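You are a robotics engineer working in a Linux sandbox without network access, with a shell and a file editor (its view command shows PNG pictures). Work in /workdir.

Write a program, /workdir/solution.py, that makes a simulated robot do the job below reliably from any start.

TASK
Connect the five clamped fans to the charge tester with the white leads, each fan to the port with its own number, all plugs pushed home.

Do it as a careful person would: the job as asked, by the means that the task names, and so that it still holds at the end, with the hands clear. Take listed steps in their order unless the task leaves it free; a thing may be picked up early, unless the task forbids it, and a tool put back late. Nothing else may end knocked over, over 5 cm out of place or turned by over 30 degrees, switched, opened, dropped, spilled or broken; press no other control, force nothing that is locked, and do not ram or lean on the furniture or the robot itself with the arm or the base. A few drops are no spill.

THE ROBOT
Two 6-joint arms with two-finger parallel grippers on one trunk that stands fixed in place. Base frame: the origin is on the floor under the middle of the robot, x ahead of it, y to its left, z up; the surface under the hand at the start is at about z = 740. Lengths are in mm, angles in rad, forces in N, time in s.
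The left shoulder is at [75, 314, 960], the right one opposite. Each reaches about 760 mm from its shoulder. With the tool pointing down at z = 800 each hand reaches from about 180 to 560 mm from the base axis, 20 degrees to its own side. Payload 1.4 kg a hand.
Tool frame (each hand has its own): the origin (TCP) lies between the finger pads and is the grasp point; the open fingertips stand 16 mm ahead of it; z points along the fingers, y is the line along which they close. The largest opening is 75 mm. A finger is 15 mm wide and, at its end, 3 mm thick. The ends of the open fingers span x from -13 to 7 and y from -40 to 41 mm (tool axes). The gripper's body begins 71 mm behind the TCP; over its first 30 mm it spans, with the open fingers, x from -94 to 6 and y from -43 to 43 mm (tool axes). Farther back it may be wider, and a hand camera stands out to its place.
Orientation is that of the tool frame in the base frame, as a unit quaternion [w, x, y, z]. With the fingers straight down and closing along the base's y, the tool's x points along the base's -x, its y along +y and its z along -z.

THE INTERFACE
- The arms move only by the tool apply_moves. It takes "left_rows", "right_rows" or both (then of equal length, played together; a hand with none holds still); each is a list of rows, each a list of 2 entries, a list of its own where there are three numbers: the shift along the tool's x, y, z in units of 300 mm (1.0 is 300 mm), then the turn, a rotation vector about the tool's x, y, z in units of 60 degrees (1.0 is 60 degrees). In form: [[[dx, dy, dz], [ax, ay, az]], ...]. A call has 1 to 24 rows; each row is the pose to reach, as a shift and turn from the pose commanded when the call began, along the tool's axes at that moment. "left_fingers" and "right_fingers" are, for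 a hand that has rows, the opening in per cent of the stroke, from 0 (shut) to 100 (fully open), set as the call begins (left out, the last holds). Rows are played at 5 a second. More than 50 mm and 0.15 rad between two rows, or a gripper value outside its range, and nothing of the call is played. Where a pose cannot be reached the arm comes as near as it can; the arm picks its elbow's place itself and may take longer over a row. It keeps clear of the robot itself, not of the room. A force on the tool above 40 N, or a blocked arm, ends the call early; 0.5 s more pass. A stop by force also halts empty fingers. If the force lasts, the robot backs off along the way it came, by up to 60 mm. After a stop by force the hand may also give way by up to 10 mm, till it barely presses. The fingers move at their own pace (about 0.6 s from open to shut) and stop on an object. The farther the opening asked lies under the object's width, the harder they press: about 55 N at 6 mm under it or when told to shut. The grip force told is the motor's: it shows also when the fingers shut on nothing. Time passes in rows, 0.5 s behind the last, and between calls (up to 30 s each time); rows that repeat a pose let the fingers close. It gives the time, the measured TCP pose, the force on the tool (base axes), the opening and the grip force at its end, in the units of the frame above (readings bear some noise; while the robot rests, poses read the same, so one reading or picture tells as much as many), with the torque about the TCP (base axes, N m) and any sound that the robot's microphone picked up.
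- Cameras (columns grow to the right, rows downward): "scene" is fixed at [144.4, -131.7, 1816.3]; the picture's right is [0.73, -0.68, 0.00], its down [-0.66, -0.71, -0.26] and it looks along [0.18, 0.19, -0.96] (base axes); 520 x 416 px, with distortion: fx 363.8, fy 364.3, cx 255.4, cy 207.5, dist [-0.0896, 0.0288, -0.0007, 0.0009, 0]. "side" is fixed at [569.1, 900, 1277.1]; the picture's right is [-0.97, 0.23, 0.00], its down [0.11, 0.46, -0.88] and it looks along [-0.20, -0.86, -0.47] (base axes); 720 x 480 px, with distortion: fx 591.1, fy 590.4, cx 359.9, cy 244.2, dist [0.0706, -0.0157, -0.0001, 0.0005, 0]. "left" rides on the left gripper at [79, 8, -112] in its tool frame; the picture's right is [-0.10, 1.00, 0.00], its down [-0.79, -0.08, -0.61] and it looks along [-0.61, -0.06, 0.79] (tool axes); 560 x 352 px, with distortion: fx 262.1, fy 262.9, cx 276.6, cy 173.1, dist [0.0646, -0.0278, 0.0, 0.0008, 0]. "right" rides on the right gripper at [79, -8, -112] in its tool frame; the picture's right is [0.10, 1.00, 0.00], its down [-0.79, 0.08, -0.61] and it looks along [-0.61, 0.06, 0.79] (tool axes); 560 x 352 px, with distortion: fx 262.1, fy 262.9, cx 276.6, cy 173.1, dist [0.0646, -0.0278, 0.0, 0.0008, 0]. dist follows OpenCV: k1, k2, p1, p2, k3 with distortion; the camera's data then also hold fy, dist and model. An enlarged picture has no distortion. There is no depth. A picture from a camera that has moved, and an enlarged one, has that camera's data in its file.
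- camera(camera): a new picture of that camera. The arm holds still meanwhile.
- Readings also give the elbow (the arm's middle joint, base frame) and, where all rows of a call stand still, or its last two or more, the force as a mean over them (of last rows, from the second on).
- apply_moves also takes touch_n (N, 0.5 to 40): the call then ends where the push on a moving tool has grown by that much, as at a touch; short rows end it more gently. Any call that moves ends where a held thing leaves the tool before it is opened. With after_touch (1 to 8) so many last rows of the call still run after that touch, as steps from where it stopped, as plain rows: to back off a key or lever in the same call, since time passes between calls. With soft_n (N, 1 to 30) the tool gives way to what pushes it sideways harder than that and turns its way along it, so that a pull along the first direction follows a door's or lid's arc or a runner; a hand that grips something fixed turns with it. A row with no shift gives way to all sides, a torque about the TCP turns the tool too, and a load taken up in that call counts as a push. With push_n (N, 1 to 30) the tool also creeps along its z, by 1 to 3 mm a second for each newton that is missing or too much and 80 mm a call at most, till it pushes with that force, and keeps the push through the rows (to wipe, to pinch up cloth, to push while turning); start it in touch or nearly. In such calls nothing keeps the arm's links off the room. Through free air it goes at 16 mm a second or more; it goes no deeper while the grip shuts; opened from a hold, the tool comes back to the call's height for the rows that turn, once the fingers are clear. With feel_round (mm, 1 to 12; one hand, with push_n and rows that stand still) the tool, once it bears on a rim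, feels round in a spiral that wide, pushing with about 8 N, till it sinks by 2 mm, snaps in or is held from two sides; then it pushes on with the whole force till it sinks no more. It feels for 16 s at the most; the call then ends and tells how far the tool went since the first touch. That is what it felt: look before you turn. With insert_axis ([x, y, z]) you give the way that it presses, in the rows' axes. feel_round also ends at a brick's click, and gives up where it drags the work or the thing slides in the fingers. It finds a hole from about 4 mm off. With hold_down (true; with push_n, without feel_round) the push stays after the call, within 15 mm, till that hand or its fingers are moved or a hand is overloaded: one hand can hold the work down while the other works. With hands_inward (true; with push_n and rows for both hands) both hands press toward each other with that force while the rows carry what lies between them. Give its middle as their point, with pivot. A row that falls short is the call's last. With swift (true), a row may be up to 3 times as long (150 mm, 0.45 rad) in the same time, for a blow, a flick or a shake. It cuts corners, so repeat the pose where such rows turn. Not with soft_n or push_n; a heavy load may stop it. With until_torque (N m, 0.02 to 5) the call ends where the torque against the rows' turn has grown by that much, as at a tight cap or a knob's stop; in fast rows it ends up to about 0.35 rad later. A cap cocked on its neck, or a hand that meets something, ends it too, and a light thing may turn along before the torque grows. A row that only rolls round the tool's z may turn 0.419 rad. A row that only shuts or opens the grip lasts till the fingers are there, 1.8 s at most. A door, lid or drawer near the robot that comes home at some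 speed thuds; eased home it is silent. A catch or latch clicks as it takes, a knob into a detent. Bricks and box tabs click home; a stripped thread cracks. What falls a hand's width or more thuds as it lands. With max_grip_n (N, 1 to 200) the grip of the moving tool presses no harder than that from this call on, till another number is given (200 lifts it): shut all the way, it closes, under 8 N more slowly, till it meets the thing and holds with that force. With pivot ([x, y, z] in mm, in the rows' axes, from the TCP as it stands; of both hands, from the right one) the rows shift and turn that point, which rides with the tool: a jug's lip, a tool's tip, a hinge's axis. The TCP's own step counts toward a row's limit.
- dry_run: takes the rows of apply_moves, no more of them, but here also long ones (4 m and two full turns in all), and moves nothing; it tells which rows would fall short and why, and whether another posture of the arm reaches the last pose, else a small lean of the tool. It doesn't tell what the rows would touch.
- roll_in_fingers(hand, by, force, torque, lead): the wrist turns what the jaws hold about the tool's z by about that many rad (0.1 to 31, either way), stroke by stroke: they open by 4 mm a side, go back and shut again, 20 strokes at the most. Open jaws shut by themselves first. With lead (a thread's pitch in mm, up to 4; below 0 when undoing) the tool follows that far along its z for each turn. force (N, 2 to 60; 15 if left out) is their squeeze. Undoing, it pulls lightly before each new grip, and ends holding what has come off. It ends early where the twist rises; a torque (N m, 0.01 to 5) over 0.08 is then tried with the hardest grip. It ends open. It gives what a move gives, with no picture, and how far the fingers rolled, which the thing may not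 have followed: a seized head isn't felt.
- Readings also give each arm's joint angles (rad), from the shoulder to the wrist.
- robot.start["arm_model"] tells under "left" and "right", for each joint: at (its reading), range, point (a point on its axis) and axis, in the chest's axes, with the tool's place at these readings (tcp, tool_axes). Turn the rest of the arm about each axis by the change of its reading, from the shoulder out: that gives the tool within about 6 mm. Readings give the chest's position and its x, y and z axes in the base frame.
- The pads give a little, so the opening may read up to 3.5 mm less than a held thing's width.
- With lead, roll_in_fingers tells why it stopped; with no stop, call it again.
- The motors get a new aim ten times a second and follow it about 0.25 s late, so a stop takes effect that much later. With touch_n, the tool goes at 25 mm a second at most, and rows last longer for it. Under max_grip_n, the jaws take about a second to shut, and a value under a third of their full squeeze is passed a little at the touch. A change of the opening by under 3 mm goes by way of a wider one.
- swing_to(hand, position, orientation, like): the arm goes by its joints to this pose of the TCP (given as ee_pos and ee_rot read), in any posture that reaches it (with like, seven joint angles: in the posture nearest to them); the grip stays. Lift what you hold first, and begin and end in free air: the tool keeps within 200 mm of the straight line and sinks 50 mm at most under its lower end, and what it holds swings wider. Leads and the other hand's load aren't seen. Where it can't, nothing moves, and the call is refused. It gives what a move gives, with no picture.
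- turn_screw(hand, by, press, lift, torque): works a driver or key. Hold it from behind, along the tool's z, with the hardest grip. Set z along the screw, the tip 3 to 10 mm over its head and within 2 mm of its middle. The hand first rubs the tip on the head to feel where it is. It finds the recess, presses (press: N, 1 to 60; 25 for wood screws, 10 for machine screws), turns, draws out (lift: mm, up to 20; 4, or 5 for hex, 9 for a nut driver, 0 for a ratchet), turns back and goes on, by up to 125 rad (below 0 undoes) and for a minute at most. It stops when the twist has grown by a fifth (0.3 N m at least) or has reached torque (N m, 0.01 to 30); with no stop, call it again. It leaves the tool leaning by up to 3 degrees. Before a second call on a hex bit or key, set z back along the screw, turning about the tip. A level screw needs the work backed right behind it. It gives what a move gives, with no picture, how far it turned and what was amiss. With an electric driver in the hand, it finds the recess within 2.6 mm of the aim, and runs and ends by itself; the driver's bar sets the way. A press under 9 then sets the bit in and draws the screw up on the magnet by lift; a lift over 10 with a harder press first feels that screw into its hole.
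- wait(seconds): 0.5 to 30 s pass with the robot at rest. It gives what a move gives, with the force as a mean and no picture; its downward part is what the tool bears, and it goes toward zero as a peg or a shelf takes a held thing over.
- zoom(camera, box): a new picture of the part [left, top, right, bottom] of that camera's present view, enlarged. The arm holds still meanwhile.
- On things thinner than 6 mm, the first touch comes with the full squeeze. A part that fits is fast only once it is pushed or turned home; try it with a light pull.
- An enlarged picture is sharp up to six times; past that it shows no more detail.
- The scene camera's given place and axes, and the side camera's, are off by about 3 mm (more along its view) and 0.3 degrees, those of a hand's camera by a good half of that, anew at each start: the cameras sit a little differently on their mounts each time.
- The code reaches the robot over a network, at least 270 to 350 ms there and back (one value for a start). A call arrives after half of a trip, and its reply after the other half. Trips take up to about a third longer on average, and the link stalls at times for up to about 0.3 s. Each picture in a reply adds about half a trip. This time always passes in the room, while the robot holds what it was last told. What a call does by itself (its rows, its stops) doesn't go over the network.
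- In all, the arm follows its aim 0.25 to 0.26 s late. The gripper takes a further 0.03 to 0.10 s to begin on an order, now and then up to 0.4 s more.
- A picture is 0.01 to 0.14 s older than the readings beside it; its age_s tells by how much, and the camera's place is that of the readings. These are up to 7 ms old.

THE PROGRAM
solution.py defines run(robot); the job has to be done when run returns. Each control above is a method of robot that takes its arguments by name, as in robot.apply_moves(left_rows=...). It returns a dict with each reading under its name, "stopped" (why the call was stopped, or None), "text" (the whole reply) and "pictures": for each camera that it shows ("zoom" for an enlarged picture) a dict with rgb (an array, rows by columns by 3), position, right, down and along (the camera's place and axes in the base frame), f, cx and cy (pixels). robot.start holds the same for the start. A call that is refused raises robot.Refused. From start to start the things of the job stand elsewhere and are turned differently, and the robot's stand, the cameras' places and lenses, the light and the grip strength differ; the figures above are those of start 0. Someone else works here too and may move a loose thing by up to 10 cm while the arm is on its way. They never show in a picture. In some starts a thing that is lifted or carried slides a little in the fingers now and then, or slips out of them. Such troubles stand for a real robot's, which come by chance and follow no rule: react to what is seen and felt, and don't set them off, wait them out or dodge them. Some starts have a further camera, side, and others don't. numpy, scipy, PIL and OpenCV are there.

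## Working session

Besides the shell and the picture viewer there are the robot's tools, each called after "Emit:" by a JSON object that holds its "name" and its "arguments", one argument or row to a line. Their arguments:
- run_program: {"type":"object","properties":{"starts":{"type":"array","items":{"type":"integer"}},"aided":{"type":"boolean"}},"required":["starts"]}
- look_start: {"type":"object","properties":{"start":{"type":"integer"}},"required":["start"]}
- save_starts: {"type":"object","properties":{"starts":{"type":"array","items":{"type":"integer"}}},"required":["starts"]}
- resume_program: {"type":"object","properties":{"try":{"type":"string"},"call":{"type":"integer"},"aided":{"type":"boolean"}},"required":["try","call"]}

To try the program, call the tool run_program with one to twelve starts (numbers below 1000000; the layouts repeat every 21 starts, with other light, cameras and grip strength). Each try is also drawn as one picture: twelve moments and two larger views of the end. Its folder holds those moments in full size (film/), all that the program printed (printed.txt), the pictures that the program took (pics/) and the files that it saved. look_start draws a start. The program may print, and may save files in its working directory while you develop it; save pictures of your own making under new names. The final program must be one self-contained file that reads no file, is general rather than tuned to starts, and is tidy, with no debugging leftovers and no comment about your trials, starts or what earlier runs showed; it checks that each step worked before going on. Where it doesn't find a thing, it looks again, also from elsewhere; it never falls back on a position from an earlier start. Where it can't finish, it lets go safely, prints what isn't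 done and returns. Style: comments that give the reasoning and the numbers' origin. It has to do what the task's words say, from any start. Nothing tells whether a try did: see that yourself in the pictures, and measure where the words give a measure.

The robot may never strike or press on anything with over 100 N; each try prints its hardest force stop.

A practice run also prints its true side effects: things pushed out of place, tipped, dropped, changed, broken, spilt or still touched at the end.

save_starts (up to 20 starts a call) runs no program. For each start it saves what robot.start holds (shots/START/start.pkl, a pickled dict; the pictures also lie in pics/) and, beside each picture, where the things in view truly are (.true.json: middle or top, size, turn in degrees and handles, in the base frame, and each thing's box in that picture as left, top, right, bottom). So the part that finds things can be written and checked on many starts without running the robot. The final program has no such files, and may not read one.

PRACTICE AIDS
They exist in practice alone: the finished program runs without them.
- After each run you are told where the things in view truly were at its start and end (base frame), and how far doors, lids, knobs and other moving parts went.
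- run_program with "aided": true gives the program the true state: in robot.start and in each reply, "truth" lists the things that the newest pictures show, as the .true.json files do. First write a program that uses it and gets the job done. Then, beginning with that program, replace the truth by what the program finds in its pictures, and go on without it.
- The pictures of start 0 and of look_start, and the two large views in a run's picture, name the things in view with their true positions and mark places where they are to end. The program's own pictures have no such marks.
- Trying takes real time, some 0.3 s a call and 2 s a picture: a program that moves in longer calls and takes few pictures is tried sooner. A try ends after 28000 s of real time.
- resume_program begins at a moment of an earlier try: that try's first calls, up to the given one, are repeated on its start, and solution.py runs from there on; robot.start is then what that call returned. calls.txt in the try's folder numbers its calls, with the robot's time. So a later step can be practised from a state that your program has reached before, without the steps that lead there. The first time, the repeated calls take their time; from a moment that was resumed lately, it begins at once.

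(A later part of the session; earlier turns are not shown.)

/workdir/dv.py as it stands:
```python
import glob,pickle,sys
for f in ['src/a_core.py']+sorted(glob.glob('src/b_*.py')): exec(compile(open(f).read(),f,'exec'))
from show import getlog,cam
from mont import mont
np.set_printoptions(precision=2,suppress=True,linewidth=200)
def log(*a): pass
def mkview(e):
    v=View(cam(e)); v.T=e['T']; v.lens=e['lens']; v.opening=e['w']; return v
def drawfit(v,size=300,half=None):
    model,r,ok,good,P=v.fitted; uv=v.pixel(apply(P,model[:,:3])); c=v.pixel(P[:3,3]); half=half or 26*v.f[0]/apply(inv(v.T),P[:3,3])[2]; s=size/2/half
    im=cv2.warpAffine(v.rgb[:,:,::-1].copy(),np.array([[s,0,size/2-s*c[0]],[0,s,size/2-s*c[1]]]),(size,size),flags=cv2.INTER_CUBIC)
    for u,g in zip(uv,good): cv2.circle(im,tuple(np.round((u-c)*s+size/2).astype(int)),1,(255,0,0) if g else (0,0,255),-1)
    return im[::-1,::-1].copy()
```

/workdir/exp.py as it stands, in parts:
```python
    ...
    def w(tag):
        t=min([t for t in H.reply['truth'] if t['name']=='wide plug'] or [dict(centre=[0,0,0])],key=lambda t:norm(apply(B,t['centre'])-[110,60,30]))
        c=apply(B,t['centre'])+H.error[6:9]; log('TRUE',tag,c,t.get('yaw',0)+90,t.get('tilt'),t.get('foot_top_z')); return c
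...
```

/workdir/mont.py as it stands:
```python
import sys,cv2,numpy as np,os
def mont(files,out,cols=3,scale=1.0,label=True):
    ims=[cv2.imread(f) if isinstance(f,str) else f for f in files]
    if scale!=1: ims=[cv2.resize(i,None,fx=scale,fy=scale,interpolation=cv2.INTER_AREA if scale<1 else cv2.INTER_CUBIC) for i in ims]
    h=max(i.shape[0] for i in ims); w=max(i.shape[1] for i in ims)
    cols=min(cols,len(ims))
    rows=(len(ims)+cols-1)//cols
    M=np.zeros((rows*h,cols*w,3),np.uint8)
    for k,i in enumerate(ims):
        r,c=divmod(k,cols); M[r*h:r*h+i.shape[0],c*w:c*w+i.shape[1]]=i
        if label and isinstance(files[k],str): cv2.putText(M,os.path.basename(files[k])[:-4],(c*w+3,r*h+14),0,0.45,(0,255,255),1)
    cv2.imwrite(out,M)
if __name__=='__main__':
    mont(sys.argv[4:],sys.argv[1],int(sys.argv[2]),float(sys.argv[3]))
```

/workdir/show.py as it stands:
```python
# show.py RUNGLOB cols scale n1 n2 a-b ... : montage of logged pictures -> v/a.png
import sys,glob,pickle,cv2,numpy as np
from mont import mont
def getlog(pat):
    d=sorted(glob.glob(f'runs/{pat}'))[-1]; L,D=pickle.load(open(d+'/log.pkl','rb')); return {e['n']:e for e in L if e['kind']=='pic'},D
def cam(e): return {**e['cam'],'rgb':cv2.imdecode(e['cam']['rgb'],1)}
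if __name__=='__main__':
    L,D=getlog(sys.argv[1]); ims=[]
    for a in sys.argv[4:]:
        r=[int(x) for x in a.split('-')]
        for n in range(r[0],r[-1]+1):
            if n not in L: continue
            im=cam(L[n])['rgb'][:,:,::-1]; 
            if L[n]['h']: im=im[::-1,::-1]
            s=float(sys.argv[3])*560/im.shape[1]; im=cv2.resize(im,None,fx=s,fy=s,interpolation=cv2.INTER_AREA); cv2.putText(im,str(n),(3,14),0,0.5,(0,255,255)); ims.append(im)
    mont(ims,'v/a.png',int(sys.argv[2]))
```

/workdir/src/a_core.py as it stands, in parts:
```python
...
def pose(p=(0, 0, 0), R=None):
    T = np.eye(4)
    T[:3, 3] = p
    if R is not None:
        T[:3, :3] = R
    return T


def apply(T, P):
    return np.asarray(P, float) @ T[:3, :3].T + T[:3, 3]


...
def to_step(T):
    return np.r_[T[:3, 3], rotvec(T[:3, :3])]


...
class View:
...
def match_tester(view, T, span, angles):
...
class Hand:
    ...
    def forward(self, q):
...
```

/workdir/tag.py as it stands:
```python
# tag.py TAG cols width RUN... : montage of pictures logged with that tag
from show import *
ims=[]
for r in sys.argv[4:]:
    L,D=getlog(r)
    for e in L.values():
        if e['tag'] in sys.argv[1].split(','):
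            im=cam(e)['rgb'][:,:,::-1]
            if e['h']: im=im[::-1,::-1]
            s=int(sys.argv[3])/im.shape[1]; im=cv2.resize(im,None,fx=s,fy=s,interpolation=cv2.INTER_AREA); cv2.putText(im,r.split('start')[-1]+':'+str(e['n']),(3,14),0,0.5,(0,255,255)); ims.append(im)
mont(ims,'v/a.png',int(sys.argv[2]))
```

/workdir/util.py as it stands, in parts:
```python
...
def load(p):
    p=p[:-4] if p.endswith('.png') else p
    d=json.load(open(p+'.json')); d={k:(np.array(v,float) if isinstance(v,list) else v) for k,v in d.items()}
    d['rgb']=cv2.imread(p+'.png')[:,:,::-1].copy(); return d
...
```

View /workdir/v/a.png

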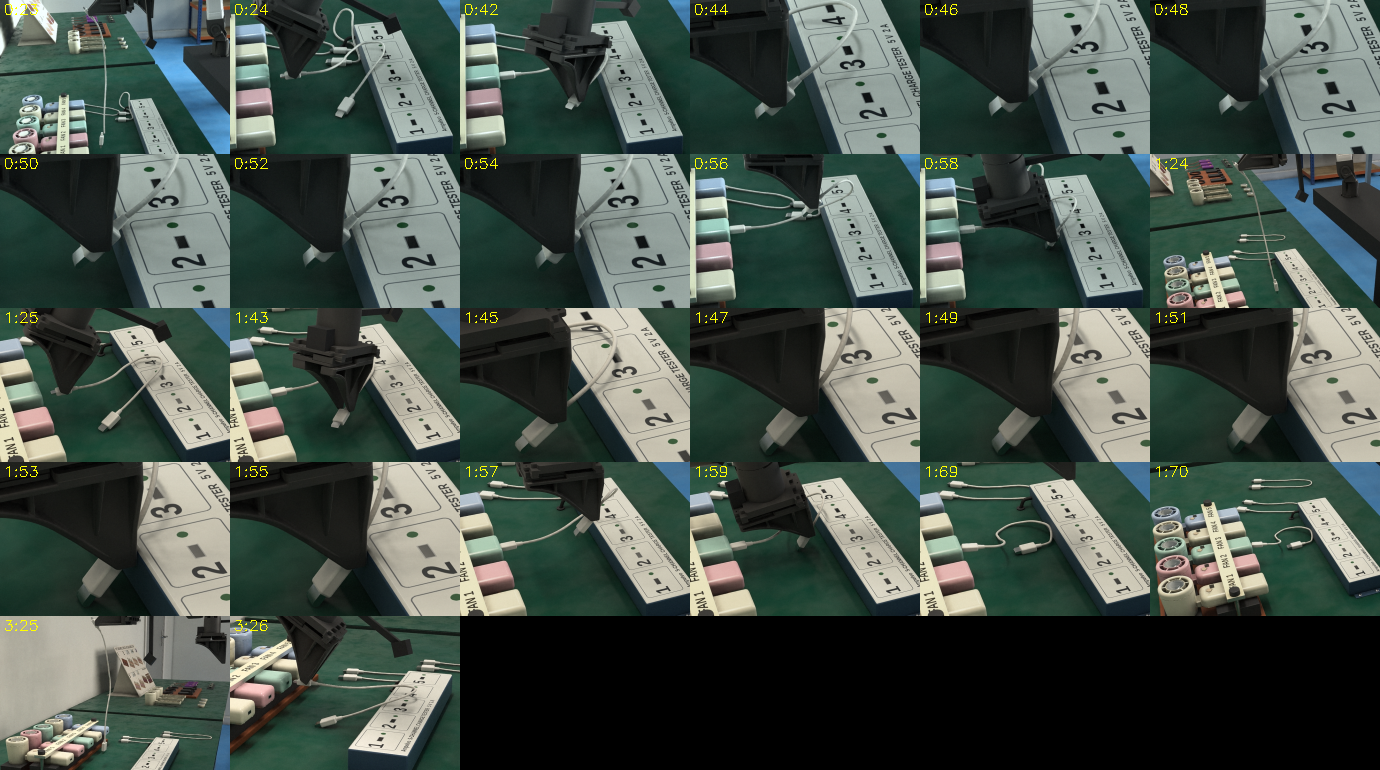

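```bash
cd /workdir && python3 show.py 016_start0 3 0.8 44 46 54 41 53 55; grep -E "wide|rel|held|pad|refit|TRUE" runs/016_start1/log.txt | cut -c1-130; grep -E "SEE|TRUE|held|TEXT" runs/016_start3/log.txt | cut -c1-130;  grep -E "SEE|TEXT" runs/016_start1/log.txt | head -10| cut -c1-130
```

```text
  85.3 rel [ 0.6  0.8 14.5] w 11.30
  87.5 held [ 0.9  0.1 14.2] [   0.1 -146.5   -0.1] 1.00 world [170.8 191.9 -11.5] [-14.7  -0.8   0.2] tip [187.9 187.4 -11.8]
  97.4 TRUE hang [96.6 56.7 17.5] 173.00 5 [771.0, 814.0]
 106.2 TRUE laid [101.6  41.7 -26.5] 24.00 67 [737.0, 762.0]
 106.2 held [ 0.9  0.1 14.2] [   0.1 -147.5   -0.1] 1.00 world [147.6   1.8  14.7] [-0.1  0.6  0.5] tip [165.4   1.8  14.9]
 138.9 TRUE look [103.4  45.5 -25.3] 23.00 70 [737.0, 760.0]
 142.7 wide [ 92.9  45.3 -24.4] [ 17.5 -39.3  -2.8] 0.55 [-26.6  -2.   30.1]
 146.0 wide [ 90.6  45.3 -27.9] [ 31.  -56.9   4.6] 0.23 [-10.2  -1.7   8. ]
 150.5 wide [ 91.8  42.6 -28.1] [ 36.8 -56.1   4.8] 0.52 [-2.4 -1.6  2.3]
 153.7 wide [ 84.5  37.1 -21. ] [ 41.4 -50.7   7.9] 0.53 [ 9.9 -2.6  1.7]
 158.4 rel [-0.4 -0.2 10.8] 70.58 w 14.60
 160.7 held [-1.6  0.3 10.1] [  -0.3 -107.1   -0.2] 0.57 world [84.2 37.9 -3.6] [ 42.2 -52.9   0.4] tip [ 93.5  46.4 -20.3]
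 169.0 pad grip 15.60 5.20
 173.0 pad 1 [41.4 44.9 -6.8] [179.8  -0.4  -0.3] 15.60
 176.7 pad 2 [39.8 45.2 -7.1] [-179.9   -0.9   -0.2] 15.70
 180.0 pad 3 [36.7 44.9 -7.1] [-179.8   -0.4    0.1] 15.70
 183.1 pad 4.50 [36.7 44.9 -7.1] [-179.9   -0.4    0.1] 15.70
 186.2 pad 6 [36.7 44.9 -7.1] [-179.9   -0.4    0. ] 15.70
 193.4 refit [(60, 0.64), (61, 0.66), (72, 0.4), (91, 0.04), (94, 0.04)]
 193.4 refit [-1.8  0.1  9.5] 60.66 0.66
  95.0 held [ 1.2 -0.  16.5] [  -0.1 -146.3    0.1] 0.95 world [152.7 258.8 -11.3] [28.1 -0.7  0. ] tip [168.4 267.2 -11.5]
 105.2 TRUE hang [130.9  36.3  19. ] 174.00 4 [774.0, 816.0]
 114.2 TRUE laid [111.9  31.3 -27. ] 9.00 70 [737.0, 760.0]
 114.2 held [ 1.2  0.  16.4] [  -0.2 -146.5    0.4] 1.00 world [152.1  -1.4  19.4] [ 0.2  0.8 -0.1] tip [169.9  -1.4  19.6]
 114.2 SEE front [-9.4 -1.3  3.7] F [-3.7  3.   0.9]
 118.3 SEE touch [ 0.  -1.4  2.8] F [-5.3  2.6  0.1]
 121.5 SEE F3 [ 0.7 -0.9  2.2] F [-7.3  1.5  0.9]
 124.7 SEE F6 [ 1.9 -0.5  0.9] F [-10.    1.5   1.2]
 127.8 SEE F8 [ 3.3 -0.2  0.9] F [-12.3   2.5   1.2]
 130.7 SEE F10 [ 4.5 -0.3  0.7] F [-8.8 -0.6  2. ]
 133.9 TEXT ['heard: snap', 'stops so far: 1', 'stopped in row 6 (left hand): the arm was blocked; the commanded pose is now the m
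 106.2 SEE front [-13.7   1.8  -1.2] F [-3.5  1.6  0.1]
 110.3 SEE touch [0.2 0.4 0.3] F [-5.1  2.   2.6]
 113.4 SEE F3 [ 1.9  0.3 -0.1] F [-8.   2.3  2.1]
 116.2 SEE F6 [ 3.5  0.3 -0.1] F [-10.    1.    4.1]
 119.0 SEE F8 [ 3.8  0.3 -0.1] F [-12.8   2.4   1. ]
 121.8 SEE F10 [ 4.1  0.3 -0.1] F [-12.4  -0.2   0.1]
 124.5 SEE F12 [ 4.6  0.2 -0.1] F [-11.8  -1.    1.2]
 127.1 TEXT ['heard: snap']
 127.1 SEE F14 [ 7.6  0.2 -0.1] F [-13.6  -1.    1.6]
 209.8 SEE touch [ 79.2 -43.4 -19.3] [-10.8 -20.1   0.7] F [ 0.  -0.2  0. ]
```

View /workdir/v/a.png

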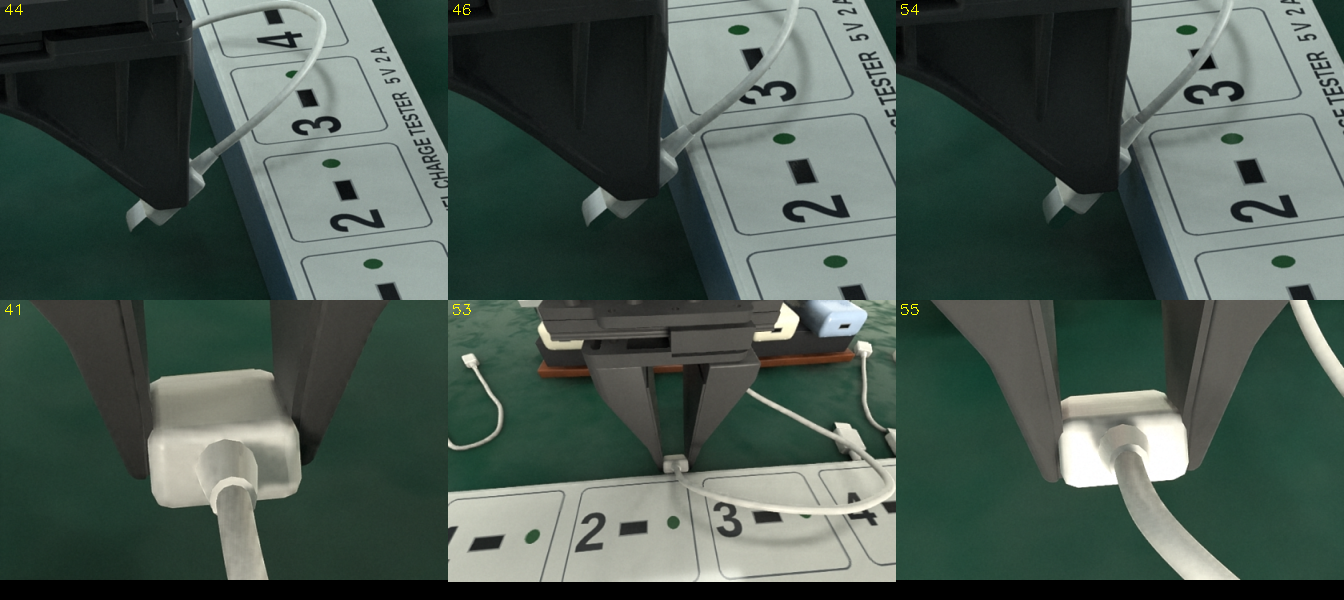

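```bash
cd /workdir
cat > an9.py <<'E'
from dv import *
class R: pass
for run,st in (('016_start0',0),('016_start1',1),('016_start3',3),('009*',0)):
    L,D=getlog(run); r=R(); r.start=pickle.load(open(f'shots/{st}/start.pkl','rb')); H=Hand(r,'left',np.eye(4)); print(run)
    for g in D.get('go',[]):
        if g['force'] is not None and norm(g['force'])>=10:
            qa=g['trace'][-1][1]; A=H.forward(np.clip(qa,*H.limits.T))[0]; M=H.forward(g['q'])[0]; d=to_step(inv(M)@A)
            print(g['force'],'dist %.1f ang %.3f'%(norm(d[:3]),norm(d[3:])),(qa-g['q'])*1000)
E
python3 an9.py; tail -3 runs/016_start3/calls.txt | cut -c1-400
```

```text
016_start0
[10.  0.  0.] dist 76.6 ang 0.282 [ -42.99    4.31  -41.93 -214.13   92.46    5.89]
[12.  0.  0.] dist 90.4 ang 0.327 [ -48.38    1.62  -49.26 -250.75  106.49   -6.61]
[14.  0.  0.] dist 97.8 ang 0.356 [ -49.92   -5.78  -42.43 -275.97  123.19  -11.32]
[  0.   0. -12.] dist 108.4 ang 0.190 [ 28.68 164.52  92.77 -92.98  83.42 -17.64]
016_start1
[10.  0.  0.] dist 75.7 ang 0.276 [ -35.62    5.9   -37.11 -226.89   82.04  -10.84]
[12.  0.  0.] dist 87.2 ang 0.321 [ -37.31    2.9   -39.1  -264.64   96.24  -11.19]
[14.  0.  0.] dist 102.2 ang 0.368 [ -43.66  -10.68  -42.8  -290.72  106.11   -9.14]
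[  0.   0. -12.] dist 36.6 ang 0.091 [-10.05  18.6   78.   -48.78  77.64  -0.1 ]
[  0.   0. -15.] dist 48.9 ang 0.095 [ -9.35  46.44  78.22 -59.62  72.13 -11.8 ]
[  0.   0. -18.] dist 59.2 ang 0.111 [ -7.55  53.52 103.01 -81.51  85.25 -14.14]
016_start3
[10.  0.  0.] dist 74.3 ang 0.275 [ -43.37    1.7   -26.51 -222.38   82.96    5.76]
009*
73 130.7 s apply_moves
74 131.1 s zoom
75 133.9 s apply_moves
```

```bash
cd /workdir && python3 tag.py survey,landed 4 340 016_start0 016_start1
cat > an10.py <<'E'
from dv import *
import json
for st in range(20):
    s=pickle.load(open(f'shots/{st}/start.pkl','rb')); v=View(s['pictures']['scene'])
    m,T=match_tester(v,pose([-390,0,-775.5])@v.told,150,[0]); B=T@inv(v.told)
    th={}
    for f in glob.glob(f'shots/{st}/pics/*.true.json'):
        t=json.load(open(f))
        for x in (t if isinstance(t,list) else t['things']):
            if x['name']=='small plug': th[tuple(x['centre'])]=x
    print(st,np.round(-B[:2,3]).astype(int),' '.join('(%d,%d|%d%s)'%(*apply(B,x['centre'])[:2],x['yaw']+90,'' if x['tilt']>85 else ' t%d'%x['tilt']) for x in sorted(th.values(),key=lambda x:x['centre'][1])))
E
python3 an10.py
```

```text
0 [393  21] (195,-252|-31) (62,-146|-14) (51,241|29) (235,279|36) (148,310|4)
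1 [396  66] (82,-405|-18) (132,-282|-36) (170,196|-15) (60,317|-14) (97,437|11)
2 [391 -67] (158,-352|-16) (78,-177|-30) (152,196|20) (-16,306|-33) (77,410|-1)
3 [442  24] (26,-352|5) (149,-247|9) (156,255|28) (65,290|18) (92,430|-1)
4 [393 -30] (36,-418|-24) (97,-234|15) (61,167|-10) (-8,315|6) (149,415|-36)
5 [345 -28] (89,-372|-26) (129,-191|29) (145,91|9) (228,253|-29) (149,398|9)
6 [396  19] (70,-408|34) (205,-248|-3) (89,176|-28) (166,311|-13) (97,440|9)
7 [402  25] (112,-293|-37) (124,-198|-20) (150,140|-9) (60,327|-4) (181,330|14)
8 [384  42] (257,-347|35) (-5,-307|28) (102,96|-22) (145,308|-31) (181,401|-7)
9 [348 -29] (-5,-399|8) (125,-251|-6) (53,183|8) (132,297|6) (193,337|-3)
10 [347  18] (257,-293|33) (-22,-280|-31) (126,113|17) (232,233|23) (-9,441|-20)
11 [453  64] (35,-377|-31) (139,-210|33) (103,211|17) (179,309|18) (14,339|-10)
12 [348 -32] (194,-371|-15) (94,-265|-13) (144,268|30) (-20,314|-39) (21,432|-3)
13 [399 -28] (96,-412|-8) (48,-307|-19) (207,203|1) (176,300|23) (33,302|19)
14 [348 -76] (170,-392|35) (132,-251|17) (68,204|11) (186,279|-24) (94,305|-25)
15 [393  83] (151,-400|-25) (116,-238|35) (156,130|-6) (13,232|0) (217,341|24)
16 [396  70] (115,-261|34) (243,-255|-9) (132,135|-35) (185,292|-39) (158,404|-13)
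17 [340 -27] (148,-312|4) (137,-225|-34) (177,225|-39) (24,315|2) (172,414|32)
18 [388 -81] (-1,-399|6) (145,-218|-16) (177,246|-34) (55,371|6) (178,404|20)
19 [398 -84] (193,-315|-4) (59,-273|16) (143,223|15) (256,250|34) (19,403|19)
```

View /workdir/v/a.png

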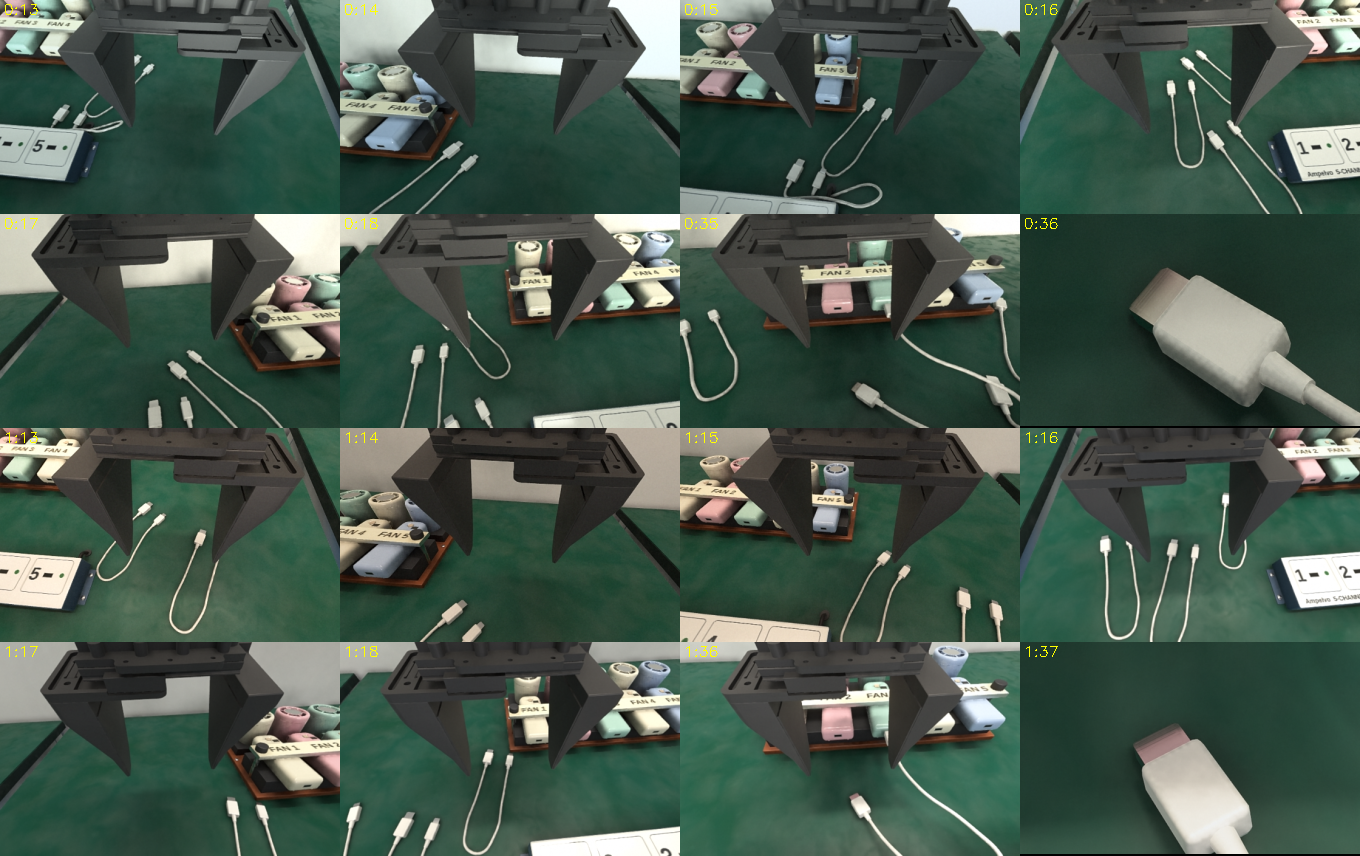

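```bash
cd /workdir && cat > an11.py <<'E'
from dv import *
import os
rows=[]
for d in sorted(glob.glob('runs/0*')):
    if int(d[5:8])<int(sys.argv[1]) or not os.path.exists(d+'/log.pkl'): continue
    D=pickle.load(open(d+'/log.pkl','rb'))[1]
    for g in D.get('go',[]):
        if g['force'] is not None or not g['gentle'] or g['T'][2,3]<0 or len(g['trace'])<4: continue
        t=g['trace']; lead=t[-1,1]-g['q']; move=t[-1,0]-t[-4,0]; T,J=g['J']
        rows.append(np.r_[int(d.split('start')[1])*2+(g['h']=='left'),lead,move,J[2,1],J[2,2],J[2,3],g['q'],g['rest']])
A=np.array(rows); print(len(A))
for j in range(6):
    m=np.abs(A[:,7+j])>0.004; s=np.sign(A[m,7+j]); y=A[m,1+j]*1000; r=np.abs(A[m,13+min(max(j-1,0),2)]); r0=r.mean(); r=(r-r0)/100
    X=np.c_[s,s*r,np.ones(len(s)),r]; w=np.ones(len(s))
    for _ in range(8):
        c=np.linalg.lstsq(X*w[:,None],y*w,rcond=None)[0]; e=y-X@c; w=1/np.sqrt(1+(e/3)**2)
    print('j',j,m.sum(),'r0 %.0f'%r0,'stick,stick/100mm,sag,sag/100mm',c,'mad',np.median(abs(e)).round(1),' per arm',[round(float(np.median((e*s)[A[m,0]==k])),1) for k in np.unique(A[:,0]) if (A[m,0]==k).sum()>5])
E
python3 an11.py 10
```

```text
298
j 0 179 r0 422 stick,stick/100mm,sag,sag/100mm [ 5.95 -0.3   0.15  0.28] mad 0.9  per arm [-1.4, 0.5, 0.3, -0.1, 0.3, -0.6, -0.3]
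j 1 262 r0 428 stick,stick/100mm,sag,sag/100mm [25.17  3.87 -4.16 -1.08] mad 2.3  per arm [3.5, -0.4, 2.3, -0.4, -0.3, -2.2, 0.7, -4.1, -1.2, 0.5]
j 2 223 r0 254 stick,stick/100mm,sag,sag/100mm [14.15  1.13 -1.89 -0.1 ] mad 3.3  per arm [3.1, 0.6, 0.4, -0.9, -5.8]
j 3 205 r0 54 stick,stick/100mm,sag,sag/100mm [11.36  5.71 -0.42 -0.46] mad 3.1  per arm [0.6, 0.5, 1.5, 0.0, -0.7, -8.8, 0.3]
j 4 104 r0 38 stick,stick/100mm,sag,sag/100mm [11.37 -1.72  0.25  0.24] mad 1.5  per arm [0.3, 0.1, -0.6, -1.2]
j 5 212 r0 39 stick,stick/100mm,sag,sag/100mm [ 9.71 -1.29 -0.22 -1.82] mad 1.9  per arm [-2.0, 0.9, 1.9, -1.7, 0.6, 1.0, 1.9, -0.9, -2.8, 2.1, 0.6, 3.4, 0.9, 2.3]
```

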